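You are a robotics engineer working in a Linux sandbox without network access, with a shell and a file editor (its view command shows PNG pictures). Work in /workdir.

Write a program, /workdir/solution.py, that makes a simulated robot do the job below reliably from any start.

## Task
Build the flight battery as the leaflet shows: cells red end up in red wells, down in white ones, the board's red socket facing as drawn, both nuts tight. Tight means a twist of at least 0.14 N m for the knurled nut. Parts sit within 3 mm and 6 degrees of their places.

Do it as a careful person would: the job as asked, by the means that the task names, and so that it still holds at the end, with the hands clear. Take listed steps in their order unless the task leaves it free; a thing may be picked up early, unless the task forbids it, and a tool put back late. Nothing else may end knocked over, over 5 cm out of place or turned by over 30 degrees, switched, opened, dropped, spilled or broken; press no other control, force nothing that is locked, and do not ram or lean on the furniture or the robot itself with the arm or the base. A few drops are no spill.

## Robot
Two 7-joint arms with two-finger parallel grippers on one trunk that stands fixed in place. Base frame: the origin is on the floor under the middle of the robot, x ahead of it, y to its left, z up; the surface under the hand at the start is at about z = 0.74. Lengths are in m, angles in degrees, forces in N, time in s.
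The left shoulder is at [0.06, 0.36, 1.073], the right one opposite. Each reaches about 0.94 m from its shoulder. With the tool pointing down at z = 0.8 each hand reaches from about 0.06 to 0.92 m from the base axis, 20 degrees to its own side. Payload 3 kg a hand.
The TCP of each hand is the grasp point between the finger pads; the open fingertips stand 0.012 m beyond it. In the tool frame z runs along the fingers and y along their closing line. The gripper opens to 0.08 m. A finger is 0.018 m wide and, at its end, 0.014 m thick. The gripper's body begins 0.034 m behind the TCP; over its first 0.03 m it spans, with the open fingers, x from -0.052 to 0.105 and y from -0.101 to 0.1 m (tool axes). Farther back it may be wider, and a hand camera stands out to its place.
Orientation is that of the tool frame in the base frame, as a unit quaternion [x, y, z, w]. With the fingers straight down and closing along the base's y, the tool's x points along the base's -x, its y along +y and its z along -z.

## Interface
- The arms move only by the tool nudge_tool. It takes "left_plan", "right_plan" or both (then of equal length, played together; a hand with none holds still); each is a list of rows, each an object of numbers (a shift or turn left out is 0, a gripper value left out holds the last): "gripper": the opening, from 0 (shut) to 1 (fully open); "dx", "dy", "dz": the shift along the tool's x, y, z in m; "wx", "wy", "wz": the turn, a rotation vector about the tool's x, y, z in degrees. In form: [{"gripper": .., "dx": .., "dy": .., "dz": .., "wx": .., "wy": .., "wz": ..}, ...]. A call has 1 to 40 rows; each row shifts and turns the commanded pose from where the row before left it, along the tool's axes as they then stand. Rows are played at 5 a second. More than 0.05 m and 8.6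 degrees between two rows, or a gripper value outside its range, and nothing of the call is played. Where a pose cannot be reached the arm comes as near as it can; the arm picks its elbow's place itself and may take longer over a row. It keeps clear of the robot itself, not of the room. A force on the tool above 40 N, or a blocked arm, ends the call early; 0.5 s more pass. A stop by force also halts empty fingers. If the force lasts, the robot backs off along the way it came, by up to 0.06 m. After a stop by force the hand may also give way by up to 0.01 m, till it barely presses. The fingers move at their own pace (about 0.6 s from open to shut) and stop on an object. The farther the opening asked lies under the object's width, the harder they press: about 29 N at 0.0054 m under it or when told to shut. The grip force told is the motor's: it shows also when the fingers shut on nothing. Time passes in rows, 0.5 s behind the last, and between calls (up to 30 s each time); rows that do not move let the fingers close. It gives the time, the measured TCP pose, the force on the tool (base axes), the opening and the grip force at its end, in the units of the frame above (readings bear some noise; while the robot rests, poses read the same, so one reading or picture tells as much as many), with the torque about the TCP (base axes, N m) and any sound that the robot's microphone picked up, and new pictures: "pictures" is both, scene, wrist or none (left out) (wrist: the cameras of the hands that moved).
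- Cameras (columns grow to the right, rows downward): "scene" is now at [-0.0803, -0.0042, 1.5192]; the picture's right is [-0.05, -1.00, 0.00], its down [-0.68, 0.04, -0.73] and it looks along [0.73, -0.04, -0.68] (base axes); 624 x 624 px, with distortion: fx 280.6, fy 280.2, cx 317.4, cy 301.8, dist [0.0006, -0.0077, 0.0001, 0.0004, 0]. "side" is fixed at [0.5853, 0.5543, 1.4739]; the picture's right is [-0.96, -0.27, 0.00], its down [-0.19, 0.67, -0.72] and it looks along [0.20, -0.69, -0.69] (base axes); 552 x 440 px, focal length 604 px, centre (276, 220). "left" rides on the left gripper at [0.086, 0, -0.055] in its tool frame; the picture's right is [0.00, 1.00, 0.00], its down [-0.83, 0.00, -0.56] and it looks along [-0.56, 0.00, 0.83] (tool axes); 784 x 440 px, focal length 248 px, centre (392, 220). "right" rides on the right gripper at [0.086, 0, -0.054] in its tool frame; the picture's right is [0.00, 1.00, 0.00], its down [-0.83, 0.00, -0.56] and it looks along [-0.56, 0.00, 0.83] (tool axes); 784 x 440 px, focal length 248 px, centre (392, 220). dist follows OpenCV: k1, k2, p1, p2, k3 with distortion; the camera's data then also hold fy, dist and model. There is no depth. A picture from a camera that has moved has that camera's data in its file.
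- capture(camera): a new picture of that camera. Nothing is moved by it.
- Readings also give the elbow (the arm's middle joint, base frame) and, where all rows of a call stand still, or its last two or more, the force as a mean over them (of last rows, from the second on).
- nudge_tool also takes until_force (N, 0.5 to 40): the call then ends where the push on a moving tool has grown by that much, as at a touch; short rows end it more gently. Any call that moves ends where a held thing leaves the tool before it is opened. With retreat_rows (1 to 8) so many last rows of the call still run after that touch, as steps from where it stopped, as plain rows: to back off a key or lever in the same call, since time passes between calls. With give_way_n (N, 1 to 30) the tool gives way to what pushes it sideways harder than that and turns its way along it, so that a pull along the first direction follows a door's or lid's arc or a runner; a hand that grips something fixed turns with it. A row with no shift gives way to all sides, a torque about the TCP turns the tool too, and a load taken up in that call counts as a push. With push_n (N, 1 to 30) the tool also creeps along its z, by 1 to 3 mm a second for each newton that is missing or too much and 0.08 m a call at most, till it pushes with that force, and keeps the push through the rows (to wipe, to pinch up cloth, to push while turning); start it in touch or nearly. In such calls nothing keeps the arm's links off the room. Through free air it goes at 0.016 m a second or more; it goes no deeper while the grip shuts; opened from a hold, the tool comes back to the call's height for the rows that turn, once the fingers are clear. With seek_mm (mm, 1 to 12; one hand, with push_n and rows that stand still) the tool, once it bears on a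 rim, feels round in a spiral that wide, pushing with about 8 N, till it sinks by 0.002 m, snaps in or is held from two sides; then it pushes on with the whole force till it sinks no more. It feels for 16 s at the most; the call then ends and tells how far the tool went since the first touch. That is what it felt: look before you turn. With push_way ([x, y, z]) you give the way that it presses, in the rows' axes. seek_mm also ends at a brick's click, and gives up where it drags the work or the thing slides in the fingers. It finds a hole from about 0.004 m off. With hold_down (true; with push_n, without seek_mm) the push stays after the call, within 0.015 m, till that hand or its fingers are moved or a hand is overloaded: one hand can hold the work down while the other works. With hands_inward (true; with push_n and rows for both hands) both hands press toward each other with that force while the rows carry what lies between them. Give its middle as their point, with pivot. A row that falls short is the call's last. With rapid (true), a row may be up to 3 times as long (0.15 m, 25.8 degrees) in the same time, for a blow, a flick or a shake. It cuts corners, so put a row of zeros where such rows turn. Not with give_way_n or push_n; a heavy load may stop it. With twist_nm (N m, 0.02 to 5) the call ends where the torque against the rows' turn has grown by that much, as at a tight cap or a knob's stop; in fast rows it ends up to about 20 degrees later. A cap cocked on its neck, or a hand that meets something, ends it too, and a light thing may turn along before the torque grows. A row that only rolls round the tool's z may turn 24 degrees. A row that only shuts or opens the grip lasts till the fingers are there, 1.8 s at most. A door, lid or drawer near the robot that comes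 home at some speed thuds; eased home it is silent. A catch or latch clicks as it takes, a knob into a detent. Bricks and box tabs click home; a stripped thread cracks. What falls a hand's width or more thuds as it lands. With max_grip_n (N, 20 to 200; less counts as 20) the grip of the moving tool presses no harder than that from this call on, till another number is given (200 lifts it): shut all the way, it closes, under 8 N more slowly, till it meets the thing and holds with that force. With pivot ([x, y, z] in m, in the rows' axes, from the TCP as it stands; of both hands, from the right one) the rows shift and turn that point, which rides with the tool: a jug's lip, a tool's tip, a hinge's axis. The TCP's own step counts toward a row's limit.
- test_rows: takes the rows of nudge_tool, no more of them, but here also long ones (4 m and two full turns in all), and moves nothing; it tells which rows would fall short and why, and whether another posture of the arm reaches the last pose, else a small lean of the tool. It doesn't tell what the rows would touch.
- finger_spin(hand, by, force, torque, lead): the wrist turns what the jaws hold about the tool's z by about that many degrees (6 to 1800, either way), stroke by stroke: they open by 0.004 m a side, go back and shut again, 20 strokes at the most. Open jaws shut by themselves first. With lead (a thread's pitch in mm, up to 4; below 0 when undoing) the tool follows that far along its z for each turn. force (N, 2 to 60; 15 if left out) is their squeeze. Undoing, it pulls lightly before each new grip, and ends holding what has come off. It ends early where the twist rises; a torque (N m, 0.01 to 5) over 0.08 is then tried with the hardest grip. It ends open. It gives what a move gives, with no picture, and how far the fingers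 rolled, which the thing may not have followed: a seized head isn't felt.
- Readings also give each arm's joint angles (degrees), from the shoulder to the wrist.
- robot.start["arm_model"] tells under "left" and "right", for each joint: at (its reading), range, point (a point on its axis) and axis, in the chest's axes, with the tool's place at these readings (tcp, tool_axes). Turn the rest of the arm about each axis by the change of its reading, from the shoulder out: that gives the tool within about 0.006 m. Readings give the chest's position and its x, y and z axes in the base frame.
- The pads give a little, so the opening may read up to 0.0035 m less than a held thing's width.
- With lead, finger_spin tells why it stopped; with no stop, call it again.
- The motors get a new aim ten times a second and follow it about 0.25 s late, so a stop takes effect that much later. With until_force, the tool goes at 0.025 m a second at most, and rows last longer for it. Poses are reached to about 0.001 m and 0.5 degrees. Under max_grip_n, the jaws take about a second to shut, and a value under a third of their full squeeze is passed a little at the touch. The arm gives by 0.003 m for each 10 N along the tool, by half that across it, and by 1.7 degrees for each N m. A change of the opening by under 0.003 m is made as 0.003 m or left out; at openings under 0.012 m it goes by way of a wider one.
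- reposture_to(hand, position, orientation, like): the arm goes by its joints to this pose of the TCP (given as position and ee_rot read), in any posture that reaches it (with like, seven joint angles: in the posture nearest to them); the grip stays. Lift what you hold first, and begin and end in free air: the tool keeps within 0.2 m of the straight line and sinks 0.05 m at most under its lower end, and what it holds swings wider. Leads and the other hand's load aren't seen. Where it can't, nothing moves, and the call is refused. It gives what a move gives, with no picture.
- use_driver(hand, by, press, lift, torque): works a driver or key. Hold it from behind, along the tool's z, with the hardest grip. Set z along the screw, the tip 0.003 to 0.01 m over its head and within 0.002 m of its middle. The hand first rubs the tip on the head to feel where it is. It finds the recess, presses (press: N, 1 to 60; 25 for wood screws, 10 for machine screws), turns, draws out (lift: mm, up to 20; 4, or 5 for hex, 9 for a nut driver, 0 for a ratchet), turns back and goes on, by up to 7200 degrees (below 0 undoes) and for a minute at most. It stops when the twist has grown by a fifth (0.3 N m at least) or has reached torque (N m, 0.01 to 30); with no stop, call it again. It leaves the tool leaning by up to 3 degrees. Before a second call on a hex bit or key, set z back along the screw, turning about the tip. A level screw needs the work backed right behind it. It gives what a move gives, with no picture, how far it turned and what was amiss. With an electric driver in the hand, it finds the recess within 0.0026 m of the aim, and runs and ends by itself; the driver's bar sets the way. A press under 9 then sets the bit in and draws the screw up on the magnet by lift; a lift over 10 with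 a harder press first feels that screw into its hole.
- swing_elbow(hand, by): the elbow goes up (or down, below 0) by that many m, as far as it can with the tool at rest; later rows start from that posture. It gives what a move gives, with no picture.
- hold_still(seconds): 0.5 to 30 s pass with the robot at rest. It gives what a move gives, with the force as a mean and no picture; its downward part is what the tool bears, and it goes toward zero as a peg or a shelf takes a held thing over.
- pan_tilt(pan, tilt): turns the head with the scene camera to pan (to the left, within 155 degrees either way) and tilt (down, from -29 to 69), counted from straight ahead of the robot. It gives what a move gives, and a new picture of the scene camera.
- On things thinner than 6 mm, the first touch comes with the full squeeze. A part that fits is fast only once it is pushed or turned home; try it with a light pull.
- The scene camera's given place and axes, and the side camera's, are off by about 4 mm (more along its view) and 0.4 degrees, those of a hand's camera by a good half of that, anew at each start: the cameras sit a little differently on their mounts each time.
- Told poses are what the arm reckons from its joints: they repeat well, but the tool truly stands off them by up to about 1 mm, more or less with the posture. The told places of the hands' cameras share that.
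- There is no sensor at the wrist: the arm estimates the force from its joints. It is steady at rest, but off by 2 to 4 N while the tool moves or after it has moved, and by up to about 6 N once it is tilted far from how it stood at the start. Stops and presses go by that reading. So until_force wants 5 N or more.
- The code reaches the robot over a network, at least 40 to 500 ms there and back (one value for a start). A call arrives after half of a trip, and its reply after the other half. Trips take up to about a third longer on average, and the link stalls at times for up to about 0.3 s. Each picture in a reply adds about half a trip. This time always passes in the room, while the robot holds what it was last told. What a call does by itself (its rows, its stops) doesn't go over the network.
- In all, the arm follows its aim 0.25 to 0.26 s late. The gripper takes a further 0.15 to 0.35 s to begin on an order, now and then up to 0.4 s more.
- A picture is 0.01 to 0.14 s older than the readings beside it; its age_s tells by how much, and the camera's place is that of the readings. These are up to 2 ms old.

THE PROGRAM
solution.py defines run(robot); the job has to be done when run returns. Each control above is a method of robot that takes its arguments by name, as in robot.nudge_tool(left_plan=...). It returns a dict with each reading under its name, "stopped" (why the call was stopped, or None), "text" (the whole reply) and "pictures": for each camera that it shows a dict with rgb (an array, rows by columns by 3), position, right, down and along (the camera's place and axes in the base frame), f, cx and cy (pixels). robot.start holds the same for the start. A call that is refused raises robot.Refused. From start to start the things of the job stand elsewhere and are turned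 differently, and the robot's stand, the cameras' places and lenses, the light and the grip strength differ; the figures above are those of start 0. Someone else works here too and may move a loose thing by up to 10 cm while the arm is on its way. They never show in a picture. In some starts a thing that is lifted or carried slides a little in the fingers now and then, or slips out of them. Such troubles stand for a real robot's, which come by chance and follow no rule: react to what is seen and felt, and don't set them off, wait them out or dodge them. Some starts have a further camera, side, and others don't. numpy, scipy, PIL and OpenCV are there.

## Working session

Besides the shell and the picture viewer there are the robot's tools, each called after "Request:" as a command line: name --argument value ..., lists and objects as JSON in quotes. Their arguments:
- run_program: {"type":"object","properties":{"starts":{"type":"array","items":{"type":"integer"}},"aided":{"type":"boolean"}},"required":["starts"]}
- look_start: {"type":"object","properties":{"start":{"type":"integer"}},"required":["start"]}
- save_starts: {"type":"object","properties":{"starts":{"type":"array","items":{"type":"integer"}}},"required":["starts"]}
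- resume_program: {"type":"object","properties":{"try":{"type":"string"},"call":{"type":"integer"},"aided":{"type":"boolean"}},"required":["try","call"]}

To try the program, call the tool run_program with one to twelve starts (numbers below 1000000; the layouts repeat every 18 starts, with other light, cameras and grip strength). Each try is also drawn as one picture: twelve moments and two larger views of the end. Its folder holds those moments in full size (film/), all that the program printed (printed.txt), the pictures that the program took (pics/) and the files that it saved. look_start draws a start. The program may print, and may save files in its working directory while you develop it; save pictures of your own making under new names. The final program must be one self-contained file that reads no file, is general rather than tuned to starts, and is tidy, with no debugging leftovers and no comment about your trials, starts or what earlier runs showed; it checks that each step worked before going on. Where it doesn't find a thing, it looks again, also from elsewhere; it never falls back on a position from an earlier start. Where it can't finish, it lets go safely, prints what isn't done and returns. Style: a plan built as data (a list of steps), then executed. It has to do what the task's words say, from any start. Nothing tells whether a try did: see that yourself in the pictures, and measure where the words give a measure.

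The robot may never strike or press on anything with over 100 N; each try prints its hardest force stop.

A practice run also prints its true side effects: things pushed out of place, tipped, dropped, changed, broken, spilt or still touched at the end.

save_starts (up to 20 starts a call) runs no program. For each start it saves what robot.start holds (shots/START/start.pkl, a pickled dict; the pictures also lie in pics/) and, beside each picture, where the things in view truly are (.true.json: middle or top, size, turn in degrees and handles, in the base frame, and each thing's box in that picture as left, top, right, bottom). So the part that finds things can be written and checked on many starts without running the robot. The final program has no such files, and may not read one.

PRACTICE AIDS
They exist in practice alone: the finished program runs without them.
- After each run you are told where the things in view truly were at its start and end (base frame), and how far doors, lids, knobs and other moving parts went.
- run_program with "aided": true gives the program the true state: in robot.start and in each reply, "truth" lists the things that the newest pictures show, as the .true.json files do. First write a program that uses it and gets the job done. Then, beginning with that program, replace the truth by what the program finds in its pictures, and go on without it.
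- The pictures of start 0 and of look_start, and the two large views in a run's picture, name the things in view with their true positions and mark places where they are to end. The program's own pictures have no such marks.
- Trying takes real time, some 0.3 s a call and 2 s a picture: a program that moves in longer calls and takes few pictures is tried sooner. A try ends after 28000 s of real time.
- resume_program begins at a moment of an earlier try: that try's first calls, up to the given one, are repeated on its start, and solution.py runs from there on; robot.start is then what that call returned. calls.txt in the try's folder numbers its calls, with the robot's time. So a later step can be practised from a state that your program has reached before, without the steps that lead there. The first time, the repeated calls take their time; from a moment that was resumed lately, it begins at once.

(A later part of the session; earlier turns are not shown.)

```bash
cd /workdir; ls; ls src dev; wc -l src/*; cat dev/build.sh; cat dev/wrap.py
```

```text
dev
pics
runs
shots
solution.py
src
start0
view
dev:
allstarts.py
base0.py
base1.py
build.sh
cal.py
collect.py
data.py
explore1.py
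fcal.py
lib.py
logger.py
mont.py
src_v1
survey_exp.py
t1.py
t10.py
t11.py
t12.py
t13.py
t14.py
t15.py
t2.py
t20.py
t21.py
t22.py
t23.py
t24.py
t25.py
t26.py
t27.py
t28.py
t29.py
t3.py
t30.py
t31.py
t32.py
t33.py
t34.py
t35.py
t36.py
t4.py
t5.py
t6.py
t7.py
t8.py
t9.py
vt.py
wrap.py

src:
a_geometry.py
b_models.py
c_vision.py
d_bench.py
e_arms.py
f_planning.py
g_job.py
h_plan.py
   91 src/a_geometry.py
  199 src/b_models.py
  295 src/c_vision.py
  211 src/d_bench.py
  114 src/e_arms.py
  229 src/f_planning.py
  386 src/g_job.py
   60 src/h_plan.py
 1585 total
#!/bin/sh
cd /workdir
if [ "$1" = final ]; then cat src/[a-z]_*.py > solution.py; else cat src/[a-z]_*.py dev/wrap.py > solution.py; fi
python3 -c "import solution"


# ---- dev wrapper
import pickle as _pk, time as _time, traceback as _tb, copy as _copy
np.set_printoptions(suppress=True,precision=1,linewidth=200)
_notes=[]
def _show(T): return '%s y%.1f t%s'%(T[:3,3]*1000,heading(T[:3,0]),np.degrees(T[:2,2]))
class _Logger:
    def __init__(s,robot):
        s._r=robot; s.start=robot.start; s.Refused=robot.Refused; s.log=[]; s._keep('start',{},robot.start)
    def _keep(s,name,k,rep):
        e={a:b for a,b in rep.items() if a not in('pictures','arm_model')}
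        e['pictures']={c:{a:b for a,b in p.items() if a!='rgb'} for c,p in rep.get('pictures',{}).items()}
        e['call']=name; e['args']=k; s.log.append(e)
        extra=[l for l in rep.get('text','').split('\n') if l and not l.startswith(('left_','right_','t:','chest','head','right joints','left joints','pictures','stopped in row'))]
        if extra and name!='start': _note('   text',' / '.join(extra)[:300])
    def __getattr__(s,name):
        f=getattr(s._r,name)
        def g(**k):
            rep=f(**k); s._keep(name,k,rep); return rep
        return g
_L=[None]
def _note(*a): _notes.append('%4d '%(len(_L[0].log)-1 if _L[0] else 0)+' '.join(map(str,a)))
_NAME={'base':'pack base','spacer':'cell spacer','board':'contact board','nut':'knurled nut','cell':'flight cell'}
def _truth(job,name,P):
    T=[t for t in job.arms.reply.get('truth',[]) if t['name']==_NAME[name]]
    if not T: return ''
    t=min(T,key=lambda t:np.linalg.norm(np.array(t['centre'])-P[:3,3]))
    return 'ERR %s foot %.1f yaw %s tilt %s'%((P[:2,3]-t['centre'][:2])*1000,(P[2,3]-t['foot_top_z'][0])*1000-(32.5 if name=='cell' else 0),t['yaw'],t['tilt'])
_states=[]
_fits=[]
_fit0=fit
def fit(*a,**k):
    r=_fit0(*a,**k); _fits.append(r); return r
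def _wrap(name,after):
    f=getattr(Job,name)
    def g(self,*a,**k):
        _fits.clear()
        if name in('locate','measure'):
            part=a[0] if name=='locate' else self.held[a[0]]; before=part.pose.copy()
            _states.append(dict(i=len(_L[0].log)-1,kind=name,rest=RESTS.index(part.rest),before=before,things=[(RESTS.index([r for r in RESTS if r.solids is s][0]),p) for s,p in self.bench.things(but=part)],held={h:p and (RESTS.index(p.rest),p.pose) for h,p in self.held.items()},mounts=dict(self.arms.mounts),balances=dict(self.arms.balances)))
        else: before=None
        try: return f(self,*a,**k)
        finally:
            try: after(self,before,*a,**k)
            except Exception as e: _note('note failed',name,e)
    setattr(Job,name,g)
def _q(): 
    b=max(_fits,key=lambda f:f.quality); return 'q%.2f n%d'%(b.quality,b.count)
_wrap('locate',lambda j,b,part,view:_note('  locate',part.name,_q(),_show(part.pose),'moved',(part.pose-b)[:3,3]*1000,_truth(j,part.name,part.pose)))
_wrap('measure',lambda j,b,hand:_note('  measure',hand[0],j.held[hand].name,_q(),j.held[hand].pose[:3,3]*1000,'moved',(j.held[hand].pose-b)[:3,3]*1000,rotation_between(b,j.held[hand].pose),'z %.1f'%((j.arms.tool(hand)@j.held[hand].pose)[2,3]*1000),_truth(j,j.held[hand].name,j.arms.tool(hand)@j.held[hand].pose)))
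_wrap('pick',lambda j,b,g:_note(' pick',g.hand,g.part.name,'yaw',g.yaw,'pitch',g.pitch,'w %.1f'%(j.arms.opening(g.hand)*1000),'N',j.arms.reply[g.hand+'_grasp_force']))
_wrap('survey',lambda j,b:_note(' survey missing',j.bench.missing(),' '.join('%s%d(%.0f %.0f %.2f)'%(p.name[:2],RESTS.index(p.rest),*p.pose[:2,3]*1000,p.quality) for p in [j.bench.base]+j.bench.loose if p)))
def _mv(j,b,hand,*way,**k):
    if 'until_force' in k: _note('   guarded',hand[0],'stop' if j.arms.reply['stopped'] else 'free','off',(j.arms.tool(hand)-way[-1])[:3,3]*1000,'F',j.arms.reply[hand+'_contact_force'])
_wrap('move',_mv)
_carry=carry_out
def carry_out(job,step):
    _note('STEP',step.name,'t',job.arms.reply['t'],'real %.0f'%(_time.time()-_t0))
    return _carry(job,step)
_print=print
def print(*a): _note('PRINT',*a); _print(len(_L[0].log)-1,*a)
_run=run
def run(robot):
    global _t0
    _t0=_time.time(); _L[0]=_Logger(robot)
    try: _run(_L[0])
    except Exception: _print(_tb.format_exc()[-900:])
    finally:
        _pk.dump(_L[0].log,open('log.pkl','wb')); _pk.dump(_states,open('states.pkl','wb')); open('notes.txt','w').write('\n'.join(_notes)+'\n')
```

```bash
cd /workdir; cat src/a_geometry.py src/b_models.py
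```

```text
"""Builds the flight battery: six cells, the spacer, the board and two nuts.

The parts are found with the hand cameras by fitting simple solid models to
the pictures. Poses are 4 x 4 matrices in the base frame, lengths are in
metres and angles in degrees; the sizes of models are given in millimetres.
"""
import contextlib
import copy
import functools
import itertools
from dataclasses import dataclass, field, replace

import cv2
import numpy as np
from scipy import ndimage
from scipy.spatial.transform import Rotation

MM = 0.001
HANDS = ("left", "right")
TABLE = 0.74


# ---------------------------------------------------------------- geometry

def pose(position=(0, 0, 0), rotation=np.eye(3)):
    matrix = np.eye(4)
    matrix[:3, :3], matrix[:3, 3] = rotation, position
    return matrix


def shift(x=0.0, y=0.0, z=0.0):
    return pose((x, y, z))


def rotated(vector):
    """The turn by a rotation vector in degrees."""
    return pose(rotation=cv2.Rodrigues(np.radians(vector))[0])


def turn(axis, degrees):
    return rotated(np.eye(3)["xyz".index(axis)] * degrees)


def inverse(frame):
    return pose(-frame[:3, :3].T @ frame[:3, 3], frame[:3, :3].T)


def apply(frame, points):
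    return np.asarray(points) @ frame[:3, :3].T + frame[:3, 3]


def unit(vectors):
    return vectors / np.maximum(np.linalg.norm(vectors, axis=-1, keepdims=True), 1e-12)


def wrap(degrees):
    return (degrees + 180) % 360 - 180


def heading(vector):
    return np.degrees(np.arctan2(vector[1], vector[0]))


def distance(a, b):
    return np.linalg.norm(a[:3, 3] - b[:3, 3])


def rotation_between(a, b):
    """Rotation vector in degrees, in the axes of a, that turns a into b."""
    return Rotation.from_matrix(a[:3, :3].T @ b[:3, :3]).as_rotvec(degrees=True)


def angle_between(a, b):
    return np.linalg.norm(rotation_between(a, b))


def flat(x, y, z, yaw=0.0):
    return shift(x, y, z) @ turn("z", yaw)


def raised(frame, by):
    return shift(z=by) @ frame


def lifted(frame, level):
    return raised(frame, max(level - frame[2, 3], 0))


def downward(position, yaw=0.0, pitch=0.0):
    """Tool pose with the fingers down; a positive pitch leans them toward the camera."""
    return flat(*position, yaw) @ turn("y", 180 + pitch)


# ------------------------------------------------------------------ models

@dataclass(frozen=True)
class Solid:
    """An upright prism whose outline is a rounded rectangle, in millimetres.

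    colour names what its edges are found by. Of a "body" the silhouette is
    used, of a "plate" or a "ring" the top edge, and of a "lit" top the edge
    against its shaded flank; a "hole" is a gap in that colour.
    """
    x: float
    y: float
    length: float
    width: float
    corner: float
    low: float
    high: float
    colour: str = ""
    kind: str = "body"

    @property
    def filled(self):
        return self.kind != "hole"

    def outside(self, points):
        """Signed distance of points from the outline, seen from above."""
        inner = np.array([self.length, self.width]) / 2 - self.corner
        q = np.abs(points[..., :2] - (self.x, self.y)) - inner
        return np.linalg.norm(np.maximum(q, 0), axis=-1) + np.minimum(q.max(-1), 0) - self.corner

    def gap(self, points):
        """Signed distance of points from the solid."""
        beside = self.outside(points)
        beyond = np.maximum(self.low - points[..., 2], points[..., 2] - self.high)
        return np.hypot(beside.clip(0), beyond.clip(0)) + np.maximum(beside, beyond).clip(max=0)

    def outline(self, spacing=2.5):
        """Points around the outline and their outward normals."""
        a, b = self.length / 2 - self.corner, self.width / 2 - self.corner
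        points, normals = [], []
        for quarter, (along, across) in enumerate([(b, a), (a, b)] * 2):
            out = turn("z", 90 * quarter)[:2, :2]
            count = round(2 * along / spacing)
            for t in (np.arange(count) + 0.5) / max(count, 1):
                points.append(out @ (across + self.corner, (2 * t - 1) * along))
                normals.append(out[:, 0])
            count = max(round(self.corner * np.pi / 2 / spacing), 5) if self.corner else 0
            for t in (np.arange(count) + 0.5) / max(count, 1):
                normal = out @ (np.cos(t * np.pi / 2), np.sin(t * np.pi / 2))
                points.append(out @ (across, along) + self.corner * normal)
                normals.append(normal)
        return np.array(points) + (self.x, self.y), np.array(normals)

    def edges(self, eye):
        """Edge points as seen from the eye, their tangents, and the way out of the colour."""
        points, normals = cached_outline(self)
        facing = ((eye[:2] - points) * normals).sum(1) > 0
        outward = np.c_[normals, np.zeros(len(normals))] * (-1 if self.kind == "hole" else 1)
        tangents = np.cross((0, 0, 1), outward)
        top = np.c_[points, np.full(len(points), self.high)]
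        if self.kind == "lit":
            return top[facing], tangents[facing], outward[facing]
        if self.kind != "body":
            return top, tangents, outward
        foot = np.c_[points, np.full(len(points), self.low)]
        upper, lower = facing != (eye[2] > self.high), facing != (eye[2] < self.low)
        parts = [(top[upper], tangents[upper], outward[upper] + (0, 0, 1)),
                 (foot[lower], tangents[lower], outward[lower] - (0, 0, 1))]
        if self.length == self.width == 2 * self.corner:
            toward = eye[:2] - (self.x, self.y)
            spread = np.arccos(min(self.corner / np.linalg.norm(toward), 1))
            heights = np.arange(self.low + 1.5, self.high - 1, 2.0)
            for angle in np.radians(heading(toward)) + np.array([-spread, spread]):
                out = np.tile((np.cos(angle), np.sin(angle), 0), (len(heights), 1))
                line = out * self.corner + (self.x, self.y, 0) + np.outer(heights, (0, 0, 1))
                parts.append((line, np.tile((0, 0, 1.0), (len(heights), 1)), out))
        return tuple(np.vstack(column) for column in zip(*parts))

    def hides(self, points, eye, margin):
        """Which points lie behind or inside this solid as seen from the eye."""
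        middle = np.array([self.x, self.y, (self.low + self.high) / 2])
        half = np.array([self.length, self.width, self.high - self.low]) / 2 + margin
        ray = eye - points
        ray[np.abs(ray) < 1e-9] = 1e-9
        a, b = (middle - half - points) / ray, (middle + half - points) / ray
        enter, leave = np.minimum(a, b).max(1).clip(0), np.maximum(a, b).min(1)
        halfway = points + ray * ((enter + leave) / 2)[:, None]
        return (enter < np.minimum(leave, 1)) & (self.outside(halfway) < margin)

    def placed(self, frame):
        """The solid in another frame, in which it still stands upright and square."""
        x, y, z = np.round(apply(frame, (self.x * MM, self.y * MM, 0)) / MM, 1)
        low, high = sorted(z + np.sign(frame[2, 2]) * np.array([self.low, self.high]))
        return replace(self, x=x, y=y, low=low, high=high)

    def corners(self, margin=0.0):
        return np.array([(self.x + a * (self.length / 2 + margin), self.y + b * (self.width / 2 + margin), z)
                         for a in (-1, 1) for b in (-1, 1) for z in (self.low - margin, self.high + margin)])


cached_outline = functools.lru_cache(maxsize=None)(Solid.outline)


def disc(x, y, diameter, low, high, colour="", kind="body"):
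    return Solid(x, y, diameter, diameter, diameter / 2, low, high, colour, kind)


STUDS, STUD_TOP = (-48.0, 48.0), 80.0
WELLS = {(x, y): "red" if (x == 0) == (y > 0) else "white" for y in (-17.5, 17.5) for x in (-24.0, 0.0, 24.0)}
WELL_TOP, WELL_FLOOR = 22.6, 4.7
PLATE = 4.2             # the thickness of the base's plate and of the cell holder's
CELL_END, CELL_WIDTH = 32.5, 18.0
SPACER_SEAT, BOARD_SEAT = 60.0, 71.2
NUT_SEAT, THREAD_START, NUT_HEIGHT, NUT_WIDTH = 73.2, 77.5, 13.0, 19.7

BASE = (Solid(0, 0, 117.4, 73.4, 0, 0, PLATE, "green", "plate"), Solid(0, 0, 72, 58, 11, PLATE, 21),
        *(disc(x, y, 23.5, 21, WELL_TOP, colour, "ring") for (x, y), colour in WELLS.items()),
        *(disc(x, 0, 4, PLATE, STUD_TOP) for x in STUDS))
CELL = (disc(0, 0, 18, -32, 20.4, "blue"), disc(0, 0, 18.2, 20.4, 31.5, "red"),
        disc(0, 0, 7.4, 32.1, 32.1, "red", "hole"), disc(0, 0, 14.5, -32.2, -32.2, "blue", "hole"))
SPACER = (Solid(0, 0, 71.8, 58, 9.5, 9.8, 11.4, "amber"), Solid(0, 0, 114, 20, 8.3, 9.8, 11.4, "amber"),
          *(disc(x, y, 24, 0.6, 9.8, "amber") for x, y in WELLS),
          *(disc(x, 0, 16, 0.3, 9.8, "amber") for x in STUDS),
          *(disc(x, y, 12.3, 11.4, 11.4, "amber", "hole") for x, y in WELLS),
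          *(disc(x, 0, 5.3, 11.4, 11.4, "amber", "hole") for x in STUDS))
BOARD = (Solid(0, 0, 72, 57.6, 9.5, 0, 2, "green"), Solid(0, 0, 113.6, 19, 8, 0, 2, "green"),
         Solid(0, 0, 24.6, 16, 0, 2, 16.5, "amber"), Solid(0, -25.6, 19.8, 5.4, 0, 2, 8.1, "red"),
         *(disc(x, y, 6.8, 2.3, 2.3, "green", "hole") for x, y in WELLS),
         *(disc(x, 0, 5.3, 2, 2, "green", "hole") for x in STUDS))
NUT = (disc(0, 0, NUT_WIDTH, 0, NUT_HEIGHT, "white", "lit"), disc(0, 0, 4.5, 0, NUT_HEIGHT, "white", "hole"))
SLEEVE = (disc(0, 0, 24, 0, 12),)     # one of the cell holder's, above its plate


@functools.lru_cache(maxsize=None)
def surface(solids):
    """Points on the upper and lower faces of a model, in metres."""
    points = []
    for solid in solids:
        if solid.filled:
            rim, middle = solid.outline(4.0)[0], np.array([solid.x, solid.y])
            face = np.vstack([rim, (rim[::3] + middle) / 2, middle])
            points += [np.c_[face, np.full(len(face), z)] for z in (solid.low, solid.high)]
    return np.vstack(points) * MM


@dataclass(frozen=True)
class Grip:
    """One way to take a resting part; the measures are in millimetres."""
    tips: float         # the height of the fingertips above the part's foot
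    yaws: tuple
    opening: float
    width: float
    x: float = 0.0
    y: float = 0.0
    cost: float = 0.0


@dataclass(frozen=True, eq=False)
class Rest:
    """One way in which a part can rest on the table."""
    name: str
    solids: tuple       # the part's model
    top: tuple          # what it looks like from above
    period: int         # the turn after which it looks the same; 0 if it is round
    grips: tuple
    lie: np.ndarray = field(default_factory=pose)   # the model's frame over its foot


ALL_ROUND = tuple(range(0, 360, 15))
BY_THE_TOP = (Grip(46, ALL_ROUND, 28, CELL_WIDTH),)
BY_AN_END = tuple(Grip(tips, (yaw,), opening, CELL_WIDTH, x, 0, cost) for yaw, x in ((0, -21), (180, 21))
                  for tips, opening, cost in ((2.5, 36, 0), (6, 27, 4)))
RESTS = (
    Rest("base", BASE, BASE, 360, tuple(Grip(48, ALL_ROUND, 28, 4, x) for x in STUDS)),
    Rest("cell", CELL, (disc(0, 0, 18, 0, 65, "red"), disc(0, 0, 7, 0, 65, "red", "hole")), 0,
         BY_THE_TOP, shift(z=CELL_END * MM)),
    Rest("cell", CELL, (disc(0, 0, 18, 0, 65, "blue"), disc(0, 0, 13, 0, 65, "blue", "hole")), 0,
         BY_THE_TOP, shift(z=CELL_END * MM) @ turn("x", 180)),
    Rest("cell", CELL, (Solid(-6, 0, 53, 18, 0, 0, 10, "blue"), Solid(26.5, 0, 12, 18, 0, 0, 10, "red")), 360,
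         BY_AN_END, shift(z=CELL_WIDTH / 2 * MM) @ turn("y", 90)),
    Rest("spacer", SPACER, SPACER[:2], 180,
         (Grip(2.5, (0, 180), 72, 58), Grip(2, (90,), 80, 72, 0, -24.5, 6), Grip(2, (270,), 80, 72, 0, 24.5, 6))),
    Rest("board", BOARD, BOARD[:4], 360, (Grip(5, (90, 270), 38, 24), Grip(10, (0, 180), 30, 16, cost=3))),
    Rest("nut", NUT, (), 0, (Grip(3.5, ALL_ROUND, 34, NUT_WIDTH),)),
)
KIT = {"base": 1, "cell": 6, "spacer": 1, "board": 1, "nut": 2}


def finger_solids(opening):
    """The fingers in the tool's frame."""
    half = opening / MM / 2
    return tuple(Solid(0, side * (half + thick / 2), 18, thick, 0, low, high)
                 for side in (-1, 1) for thick, low, high in ((14, -9, 12), (20, -21, -9), (27, -34, -21)))


HAND_BODY = (Solid(0, 0, 54, 202, 10, -100, -34), Solid(-40, 0, 24, 32, 0, -87, -42),
             Solid(91, 0, 34, 30, 0, -100, -49), Solid(50, 0, 50, 40, 0, -100, -60), disc(0, 0, 110, -290, -100))
```

```bash
cd /workdir; cat src/c_vision.py
```

```text
# ------------------------------------------------------------------ vision

FULL_COLOUR = {"green": 0.05, "red": 0.12, "amber": 0.12, "blue": 0.08}
FREE_ROWS = 404     # the hand's body fills the rows of a picture below this


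class View:
    """A hand camera's picture, with the pose it was taken from."""

    def __init__(self, picture, tool, mount, opening, balance):
        self.tool, self.opening = tool, opening
        self.eye = tool @ mount
        self.focus = picture["f"]
        self.centre = np.array([picture["cx"], picture["cy"]]) - 0.5
        self.rgb = np.minimum(picture["rgb"][:FREE_ROWS] * balance, 255 * balance.min()).astype(np.float32)
        self.in_front = [(finger_solids(opening), tool)]
        self.layers, self.mask = {}, None

    def behind(self, things):
        """The same view with these things, given as solids with their pose, standing in front of all else."""
        view = copy.copy(self)
        view.in_front, view.mask = self.in_front + things, None
        return view

    def project(self, points):
        local = apply(inverse(self.eye), points)
        return self.centre + self.focus * local[..., :2] / np.maximum(local[..., 2:], 1e-3)

    def within(self, pixels, border=3):
        return ((pixels > border) & (pixels < np.array(self.rgb.shape[1::-1]) - 1 - border)).all(-1)

    def amount(self, colour):
        """How much of the colour each pixel holds, in grey levels."""
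        if colour not in self.layers:
            r, g, b = cv2.split(self.rgb)
            self.layers[colour] = np.maximum(0, {
                "green": lambda: g - np.maximum(r, b),
                "red": lambda: r - g - np.abs(g - b),
                "amber": lambda: np.minimum(r, g) - b,
                "blue": lambda: b - np.maximum(r, g),
                "black": lambda: 255 - (r + g + b) / 3,
                "white": lambda: np.minimum(np.minimum(r, g), b),
            }[colour]())
        return self.layers[colour]

    def share(self, colour):
        """From 0 where a pixel lacks the colour to 1 where it plainly has it."""
        return (self.amount(colour) / (sum(cv2.split(self.rgb)) + 30) / FULL_COLOUR[colour]).clip(0, 1)

    def sample(self, layer, pixels):
        pixels = pixels.astype(np.float32)
        return cv2.remap(layer, pixels[..., 0], pixels[..., 1], cv2.INTER_LINEAR,
                         borderMode=cv2.BORDER_REPLICATE)

    def open_pixels(self):
        """1 where the fingers, and what they hold, leave the picture free."""
        if self.mask is None:
            self.mask = np.ones(self.rgb.shape[:2], np.float32)
            for solids, frame in self.in_front:
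                for solid in solids:
                    corners = self.project(apply(frame, solid.corners(1.5) * MM)).round().astype(np.int32)
                    cv2.fillConvexPoly(self.mask, cv2.convexHull(corners), 0)
        return self.mask

    def from_above(self, layer, points):
        """The layer's values at a grid of points, and where the view has any."""
        pixels = self.project(points)
        return self.sample(layer, pixels), self.within(pixels) * (self.sample(self.open_pixels(), pixels) > 0.99)

    def hidden(self, points, things, margin):
        """Which points the things, given as solids with their pose, hide from this view."""
        hidden = np.zeros(len(points), bool)
        for solids, frame in things:
            back = inverse(frame)
            local, eye = apply(back, points) / MM, apply(back, self.eye[:3, 3]) / MM
            for solid in solids:
                if solid.filled:
                    hidden |= solid.hides(local, eye, margin)
        return hidden


def visible_edges(view, solids, frame, others=()):
    """The model's edges that the view can show: points, tangents, ways out and colours."""
    eye = apply(inverse(frame), view.eye[:3, 3]) / MM
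    found = {number: solid.edges(eye) for number, solid in enumerate(solids) if solid.colour}
    points, tangents, outward = (np.vstack(column) for column in zip(*found.values()))
    owners = np.repeat(list(found), [len(edges[0]) for edges in found.values()])
    colours, filled = (np.array(column)[owners] for column in zip(*((s.colour, s.filled) for s in solids)))
    world, toward = apply(frame, points * MM), unit(eye - points)
    keep = view.within(view.project(world)) & ~view.hidden(world, [*view.in_front, *others], 1.0)
    for number, solid in enumerate(solids):
        if solid.filled:
            # An edge is lost behind any solid, and also in front of one of its own colour.
            depth = np.where(filled & (colours == solid.colour), -150, 0.1)
            beside = points + 0.3 * outward + depth[:, None] * toward
            keep[keep] = (owners[keep] == number) | ~solid.hides(beside[keep], eye, 0.0)
    return points[keep] * MM, tangents[keep], outward[keep], colours[keep]


def match_edges(view, frame, edges, reach):
    """Seeks each edge across itself: its normal in the picture, its offset, and whether it showed."""
    points, tangents, outward, colours = edges
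    pixels = view.project(apply(frame, points))
    along = unit(view.project(apply(frame, points + 1e-4 * tangents)) - pixels)
    normals = along[:, ::-1] * (1, -1)
    out = view.project(apply(frame, points + 1e-4 * outward)) - pixels
    normals *= np.sign((out * normals).sum(1))[:, None]
    steps = np.arange(-reach - 1.5, reach + 1.6, 0.5)
    lines = pixels[:, None] + steps[:, None] * normals[:, None]
    falls = np.zeros((len(points), len(steps) - 4))
    for colour in set(colours):
        mine = colours == colour
        profile = sum(view.sample(view.amount(colour), lines[mine] + side * along[mine, None])
                      for side in (-1, 0, 1)) / 3
        falls[mine] = profile[:, :-4] + profile[:, 1:-3] - profile[:, 3:-1] - profile[:, 4:]
    nearness = 1 - 0.5 * (steps[3:-3] / reach) ** 2
    best = (falls[:, 1:-1] * nearness).argmax(1) + 1
    before, peak, after = (falls[np.arange(len(best)), best + k] for k in (-1, 0, 1))
    offsets = steps[best + 2] + (0.25 * (before - after) / np.minimum(before - 2 * peak + after, -1e-6)).clip(-1, 1)
    showed = (peak > np.where(np.isin(colours, ("white", "black")), 25, 10)) & (peak >= np.maximum(before, after) * 0.97)
    return normals, offsets, showed


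@dataclass
class Fit:
    pose: np.ndarray
    quality: float      # the share of the visible edges that lie where the model has them
    count: int          # how many edge points that are


def fit(views, solids, start, spread, others=(), reaches=(6, 4, 3, 2, 2), edges_of=visible_edges):
    """Moves the model onto its edges in the views.

    spread tells how far off the start may be, along the model's axes in
    millimetres and about them in degrees.
    """
    scale = np.array(spread, float) * np.repeat([MM, np.pi / 180], 3)
    frame, moved = start, np.zeros(6)
    for reach in reaches:
        slopes, offsets, seen = [], [], 0
        for view in views:
            edges = edges_of(view, solids, frame, others)
            if not len(edges[0]):
                continue
            normals, offset, showed = match_edges(view, frame, edges, reach)
            points, normals = edges[0][showed], normals[showed]
            here = view.project(apply(frame, points))
            nudges = [np.tile(axis, (len(points), 1)) for axis in np.eye(3)]
            nudges += [np.cross(axis, points) for axis in np.eye(3)]
            slopes.append(np.column_stack([((view.project(apply(frame, points + 1e-5 * nudge)) - here)
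                                            * normals).sum(1) / 1e-5 for nudge in nudges]) * scale)
            offsets.append(offset[showed])
            seen += len(showed)
        if sum(map(len, offsets)) < 6:
            return Fit(start, 0.0, 0)
        slopes, offsets = np.vstack(slopes), np.concatenate(offsets)
        step = np.zeros(6)
        for tolerance in np.linspace(reach, max(reach / 4, 0.5), 5):
            weights = 1 / (1 + ((offsets - slopes @ step) / tolerance) ** 2) ** 2
            step = np.linalg.solve(slopes.T @ (slopes * weights[:, None]) + np.eye(6),
                                   slopes.T @ (weights * offsets) - moved)
        moved += step
        change = moved * scale
        frame = start @ pose(change[:3], Rotation.from_rotvec(change[3:]).as_matrix())
    count = int((np.abs(offsets - slopes @ step) < 1.0).sum())
    return Fit(frame, count / seen, count)


def pad_edges(view, *_):
    """The edges of the black finger pads that face the hand's camera."""
    half = view.opening / MM / 2
    front, back, top, tip = 8.9, -7.65, -5.9, 9.5
    rows = []
    for side in (-1, 1):
        rows += [((front, side * (half + 9.43), z), (0, 0, 1), (0, side, 0)) for z in np.linspace(-4, 8, 12)]
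        rows += [((x, side * (half + 7.97), top), (1, 0, 0), (0, side, 0)) for x in np.linspace(-6, 7, 12)]
        for y in side * (half + np.linspace(1.5, 7, 6)):
            rows += [((front, y, tip), (0, 1, 0), (0, 0, 1)), ((back, y, top), (0, 1, 0), (-1, 0, 0))]
    points, tangents, outward = np.array(rows, float).transpose(1, 0, 2)
    return points * MM, tangents, outward, np.full(len(rows), "black")


def true_mount(view):
    """Where the camera really sits on the tool, judged by the fingers it sees; None if they don't show."""
    starts = [view.tool @ shift(0, y, z) for y in (0, -3 * MM, 3 * MM) for z in (0, -3 * MM, 3 * MM)]
    best = max((fit([view], (), start, (4, 4, 4, 0.25, 0.01, 0.25), reaches=(10, 6, 4, 2, 2), edges_of=pad_edges)
                for start in starts), key=lambda result: result.quality)
    return inverse(best.pose) @ view.eye if best.quality > 0.65 else None


def table_grid(window, step):
    xs, ys = np.arange(window[0], window[1], step), np.arange(window[2], window[3], step)
    return np.stack(np.meshgrid(xs, ys, [TABLE], indexing="ij"), -1)[:, :, 0]


@functools.lru_cache(maxsize=None)
def stencil(top, colour, height, yaw, step):
    """Weights that respond to the colour inside the top faces at this height and to its lack beside them."""
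    band = 4 * step / MM
    reach = max(np.hypot(abs(s.x) + s.length / 2, abs(s.y) + s.width / 2) for s in top) + band
    ticks = np.arange(-round(reach * MM / step), round(reach * MM / step) + 1) * step / MM
    points = np.stack(np.meshgrid(ticks, ticks, indexing="ij"), -1) @ turn("z", yaw)[:2, :2]

    def nearest(solids):
        return np.min([s.outside(points) for s in solids] + [np.full(points.shape[:2], np.inf)], 0)

    mine = [s for s in top if (s.colour, s.high) == (colour, height)]
    faces, holes = nearest([s for s in mine if s.filled]), nearest([s for s in mine if not s.filled])
    covers = nearest([s for s in top if s.filled and s.high > height])
    alike = nearest([s for s in top if s.filled and s.colour == colour])
    inside = (faces < 0) & (holes > 0) & (covers > 0)
    if any(s.kind == "ring" for s in mine):
        inside &= faces > -3
    lacks = [area / area.sum() for area in ((faces < band) & (alike > 0), holes < 0) if area.any()]
    if inside.sum() * (step / MM) ** 2 < 70:
        return None
    return (inside / inside.sum() - sum(lacks) / len(lacks)).astype(np.float32)


def mean_from_above(views, layer_of, points):
    values, known = zip(*(view.from_above(layer_of(view), points) for view in views))
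    return (np.sum(np.multiply(values, known), 0) / np.sum(known, 0).clip(1)).astype(np.float32)


def colour_scores(views, top, points, step, yaws):
    """How well the top faces' colours are met at each grid point, for each yaw."""
    faces = {(s.colour, s.high) for s in top if s.filled and s.colour in FULL_COLOUR}
    maps = {(colour, height): mean_from_above(views, lambda view: view.share(colour), points + (0, 0, height * MM))
            for colour, height in faces}
    scores = []
    for yaw in yaws:
        stencils = {face: stencil(top, *face, yaw, step) for face in faces}
        scores.append(np.mean([cv2.filter2D(maps[face], -1, weights)
                               for face, weights in stencils.items() if weights is not None], 0))
    return np.array(scores)


def nut_scores(views, points, step):
    """How much each grid point looks like a dark hole in a plain, bright, colourless ring."""
    ticks = np.arange(-6, 7) * step / MM
    ring = (np.abs(np.hypot(*np.meshgrid(ticks, ticks)) - 5.8) < 0.8).astype(np.uint8)
    top = points + (0, 0, NUT_HEIGHT * MM)
    scores = []
    for view in views:
        level, known = view.from_above(view.amount("white") / np.median(view.amount("white")), top)
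        tint, _ = view.from_above(np.max([view.share(colour) for colour in FULL_COLOUR], 0), top)
        darkest, brightest = cv2.erode(level, ring), cv2.dilate(level, ring)
        score = (darkest - level - (brightest - darkest) / 2) / darkest.clip(0.7)
        score = score.clip(0) * cv2.erode(known.astype(np.uint8), ring) * (cv2.blur(tint, (15, 15)) < 0.3)
        scores.append(2 * cv2.dilate(score, np.ones((3, 3))) + 0.2 * score)
    return np.sort(scores, 0)[-3:].mean(0, keepdims=True)


def scan(views, rest, window, allowed, most, level=0.0):
    """Likely feet of a part that rests in the window, this high over the table; the likeliest first."""
    step = 3 * MM if rest.period else 1.25 * MM
    points, yaws = table_grid(window, step) + (0, 0, level), range(0, rest.period or 1, 10)
    scores = colour_scores(views, rest.top, points, step, yaws) if rest.top else nut_scores(views, points, step)
    best, which = scores.max(0), scores.argmax(0)
    return [flat(*points[peak], yaws[which[peak]]) for peak in peaks(best * allowed(points), most)]


def peaks(scores, most):
    found = np.argwhere((scores == ndimage.maximum_filter(scores, 13)) & (scores > 0.1))
    return sorted(map(tuple, found), key=lambda peak: -scores[peak])[:most]


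def leaning_cells(views, window, allowed, most):
    """Likely poses of cells that lean any way at all: a red cap with blue next to it."""
    def colour_at(colour, points):
        return mean_from_above(views, lambda view: view.share(colour), points)

    grid = table_grid(window, 3 * MM)
    points = np.array([grid + (0, 0, height * MM) for height in range(9, 100, 5)])
    red = ndimage.uniform_filter([colour_at("red", layer) * allowed(grid) for layer in points], 3)
    turns = [turn("z", yaw) @ turn("y", tilt) for yaw in range(0, 360, 8) for tilt in range(2, 180, 8)]
    poses = []
    for peak in peaks(red, most):
        bodies = points[peak] - np.array([np.outer((15, 27, 39, 51), way[:3, 2]) for way in turns]) * MM
        blue = colour_at("blue", bodies).mean(1) * (bodies[:, -1, 2] > TABLE + 4 * MM)
        if blue.max() > 0.5:
            poses.append(pose(points[peak]) @ turns[blue.argmax()] @ shift(z=-26 * MM))
    return poses


def plain_regions(view):
    """Numbers the large, even areas of a picture, such as the table top; all else is 0."""
    logs = cv2.GaussianBlur(np.log(view.rgb + 20), (0, 0), 1.0)
    slope = np.hypot(*np.gradient(logs, axis=(0, 1))).max(2)
    plain = cv2.erode(((slope < 0.02) * view.open_pixels()).astype(np.uint8), np.ones((3, 3)))
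    _, labels, stats, _ = cv2.connectedComponentsWithStats(plain, connectivity=4)
    labels *= stats[labels, cv2.CC_STAT_AREA] > 6000
    return cv2.dilate(labels.astype(np.float32), np.ones((5, 5)))
```

```bash
cd /workdir; cat src/d_bench.py
```

```text
# ------------------------------------------------------------------- bench

WINDOW, GRID = (0.40, 1.14, -0.62, 0.54), 0.005
HEAP_HEIGHT, LEAFLET_HEIGHT, LEAFLET_SLOPE = 0.016, 0.27, 2.75
SEEN, WELL_SEEN = 0.45, 0.65        # qualities of a fit
FAR_REACHES, NEAR_REACHES = (6, 4, 3, 2, 2), (9, 6, 4, 2, 2)


@dataclass(eq=False)
class Part:
    rest: Rest
    pose: np.ndarray        # in the base frame, or in the tool's while it is held
    quality: float = 1.0    # how well it was seen
    askew: bool = False     # whether it leans on something

    @property
    def name(self):
        return self.rest.name

    @property
    def solids(self):
        return self.rest.solids

    @property
    def foot(self):
        return self.pose @ inverse(self.rest.lie)


def nearest_rest(name, frame):
    """The rest that a part in this pose comes nearest to, and the pose rolled to suit it if the part is round."""
    if name in ("cell", "nut"):
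        axis = frame[:3, 2]
        frame = flat(*frame[:3, 3], heading(axis)) @ turn("y", np.degrees(np.arccos(axis[2].clip(-1, 1))))
    return max((rest for rest in RESTS if rest.name == name), key=lambda rest: frame[2, :3] @ rest.lie[2, :3]), frame


def sighting(views, guess, others, reaches):
    """A part as the views nearest to it show it, if it is about where it is guessed to be."""
    upright = np.abs(guess.rest.lie[2, :3])
    spread = (4, 4, 4, 6, 6, 6) if guess.askew else (*(4 - 3.7 * upright), *(0.01 + 6 * upright))
    facing = [view for view in views if view.within(view.project(guess.pose[:3, 3]))]
    fits = sorted((fit([view], guess.solids, guess.pose, spread, others, reaches)
                   for view in sorted(facing, key=lambda view: distance(view.eye, guess.pose))[:3]),
                  key=lambda result: -result.quality)
    if not fits:
        return replace(guess, quality=0.0)
    seen = replace(guess, pose=fits[0].pose, quality=np.mean([result.quality for result in fits[:2]]))
    if seen.askew:
        seen.rest, seen.pose = nearest_rest(seen.name, seen.pose)
        seen.quality -= 0.1     # the freer fit has to be plainly the better one
    return seen


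def best_of(parts):
    return max(parts, key=lambda part: part.quality)


class Bench:
    """What is known of the table and of the things on it."""

    def __init__(self):
        self.parts = []         # all that rest on the table, the pack among them
        self.pack = None        # the base, with all that is built onto it
        self.built = {}         # what each filled seat adds to the pack's model
        self.grid = table_grid(WINDOW, GRID)
        self.heights = np.zeros(self.grid.shape[:2])    # of the things that are no parts
        self.top = np.ones(self.grid.shape[:2], bool)   # the stretch of table that the kit lies on
        self.sleeves = []
        self.mapped = False

    @staticmethod
    def at(layer, points):
        index = ((points[..., :2] - WINDOW[::2]) / GRID).round().astype(int).clip(0, np.array(layer.shape) - 1)
        return layer[index[..., 0], index[..., 1]]

    def named(self, name):
        return [part for part in self.parts if part.name == name]

    def wanted(self, name):
        """How many such parts are not built in yet."""
        return KIT[name] - sum(seat.name == name for seat in self.built)

    def missing(self):
        return [name for name in KIT if len(self.named(name)) < self.wanted(name)]

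    def fill(self, seat, solids):
        """Notes what a seat holds; with no solids, that it is empty."""
        self.built = {each: model for each, model in {**self.built, seat: solids}.items() if model}
        solids = sum(self.built.values(), BASE)
        self.pack.rest = replace(self.pack.rest, solids=solids, top=solids)

    def things(self, *but):
        """The models of the resting parts with their poses."""
        return [(part.solids, part.pose) for part in self.parts if part not in but]

    def obstacles(self, *but):
        """Points on the resting parts and on all that is no part."""
        heaps = (self.grid + self.heights[..., None] * (0, 0, 1))[::2, ::2][self.heights[::2, ::2] > 0]
        things = self.things(*but) + [(SLEEVE, foot) for foot in self.sleeves]
        return np.vstack([heaps, *(apply(frame, surface(solids)) for solids, frame in things)])

    def footprint(self, things):
        """How far each grid point is from the things, seen from above."""
        taken = np.zeros(self.grid.shape[:2], np.uint8)
        for solids, frame in things:
            cells = ((apply(frame, surface(solids))[:, :2] - WINDOW[::2]) / GRID).round().astype(np.int32)
            cv2.fillConvexPoly(taken, cv2.convexHull(cells[:, ::-1].copy()), 1)
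        return ndimage.distance_transform_edt(taken == 0) * GRID if things else np.ones(taken.shape)

    def free_space(self, *but):
        """How far each grid point is from the parts, from all that is no part and from the table's edge."""
        return np.minimum(self.footprint(self.things(*but)),
                          GRID * ndimage.distance_transform_edt(self.top & (self.heights == 0)))

    def on_pack(self, frame):
        local = apply(inverse(self.pack.pose), frame[:3, 3]) / MM
        return self.pack in self.parts and BASE[0].outside(local) < 0

    def resting(self, rest, foot):
        """A part that rests flat at this place, on the table or on the plate that is there."""
        if rest.name == "base" or not self.mapped:
            on_plate = rest.name == "cell"
        else:
            on_plate = self.at(self.heights, foot[:3, 3]) > 0 or self.on_pack(foot)
        return Part(rest, flat(*foot[:2, 3], TABLE + on_plate * PLATE * MM, heading(foot[:3, 0])) @ rest.lie)

    def look_for(self, part, view):
        """A resting part as a close view shows it: near its place, else leaning there, else farther off."""
        others = self.things(part)
        guess = part if part.askew else self.resting(part.rest, part.foot)
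        seen = sighting([view], guess, others, NEAR_REACHES)
        if seen.quality < WELL_SEEN:
            seen = best_of([seen] + [sighting([view], replace(guess, pose=by @ guess.pose), others, NEAR_REACHES)
                                     for by in (shift(5 * MM), shift(-5 * MM), shift(y=5 * MM), shift(y=-5 * MM))])
        if seen.quality < WELL_SEEN and part is not self.pack:
            seen = best_of([seen, sighting([view], replace(seen, askew=True), others, NEAR_REACHES)])
        if seen.quality < WELL_SEEN and part is self.pack:
            window = np.repeat(part.pose[:2, 3], 2) + (-0.18, 0.18, -0.18, 0.18)
            seen = best_of([seen] + [sighting([view], self.resting(part.rest, foot), others, NEAR_REACHES)
                                     for foot in scan([view], part.rest, window, lambda points: True, 2)])
        return seen

    def read(self, views):
        """Finds the parts anew, and maps the table unless that is done."""
        regions = [plain_regions(view) for view in views]
        bare, seen = np.any([(known * plain > 0.5, known > 0) for plain, known in (
            view.from_above(np.sign(numbers), self.grid) for view, numbers in zip(views, regions))], 0)
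        likely = (ndimage.distance_transform_edt(~bare) * GRID < 0.055) & ndimage.binary_dilation(~bare)
        if self.mapped:
            likely = self.heights < 0.04
        self.parts = []
        for name in KIT:
            self.parts += self.find(views, name, likely)
            if not self.parts:
                return
            self.pack = self.parts[0]
        if not self.mapped:
            self.map_table(views, regions, seen & ~bare)

    def find(self, views, name, likely):
        """The parts of this name: those that rest flat and, if they are too few, those that lean or lie higher."""
        wanted, others = self.wanted(name), self.things(*self.parts[1:])
        rests = [self.pack.rest] if name == "base" and self.pack else [rest for rest in RESTS if rest.name == name]
        beside_pack = likely & (self.footprint(others) > 0)
        guesses = [self.resting(rest, foot) for rest in rests if wanted for foot in scan(
            views, rest, WINDOW, functools.partial(self.at, beside_pack), wanted + 2, (name == "cell") * 2 * MM)]
        found = self.distinct([sighting(views, guess, others, FAR_REACHES) for guess in guesses])
        if self.mapped and name != "base" and sum(part.quality > WELL_SEEN for part in found) < wanted:
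            guesses = self.strays(views, rests[0], functools.partial(self.at, likely & self.top), wanted + 3)
            found = self.distinct(found + [sighting(views, guess, others, NEAR_REACHES) for guess in guesses])
        return found[:wanted]

    def strays(self, views, rest, allowed, most):
        """Guesses at parts that have fallen onto other things."""
        masked = [view.behind(self.things(*self.parts[1:])) for view in views]
        if rest.name == "cell":
            return [Part(*nearest_rest("cell", frame), askew=True)
                    for frame in leaning_cells(masked, WINDOW, allowed, most)]
        return [Part(rest, foot, askew=True) for level in (5, 12, 22, 45, 73)
                for foot in scan(views, rest, WINDOW, allowed, 2, level * MM)]

    @staticmethod
    def distinct(parts):
        kept = []
        for part in sorted(parts, key=lambda part: -part.quality):
            if part.quality > SEEN and all(distance(part.pose, rival.pose) > 0.017 for rival in kept):
                kept.append(part)
        return kept

    def map_table(self, views, regions, covered):
        """Takes what covers the table for the holder if cells stand on it, else for a heap as steep as a leaflet."""
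        ring = apply(self.pack.pose, [turn("z", yaw)[:3, 0] * 0.09 for yaw in range(0, 360, 2)])
        votes = np.zeros(self.grid.shape[:2])
        for view, numbers in zip(views, regions):
            around, known = view.from_above(numbers, ring[None])
            around = around[(known > 0) & (around > 0)].round().astype(int)
            if len(around):
                table = (numbers == np.bincount(around).argmax()).astype(np.float32)
                votes += np.prod(view.from_above(table, self.grid), 0)
        top = np.zeros(votes.shape, np.uint8)
        cv2.fillConvexPoly(top, cv2.convexHull(cv2.findNonZero((votes > 1.5).astype(np.uint8))), 1)
        self.top, cells = top > 0, self.named("cell")
        self.sleeves = [cell.foot for cell in cells]
        group = tuple(disc(*cell.pose[:2, 3] / MM, CELL_WIDTH, 0, 0) for cell in cells)
        from_cells = self.footprint([(group, pose())] if cells else [])
        covered = ndimage.binary_opening(covered & (self.footprint(self.things(*cells)) > 0.012), np.ones((6, 6)))
        heaps = covered & (from_cells > 0.03)
        slopes = LEAFLET_SLOPE * GRID * (ndimage.distance_transform_edt(heaps) - 1)
        self.heights = np.where(heaps, slopes.clip(HEAP_HEIGHT, LEAFLET_HEIGHT), (from_cells < 0.013) * PLATE * MM)
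```

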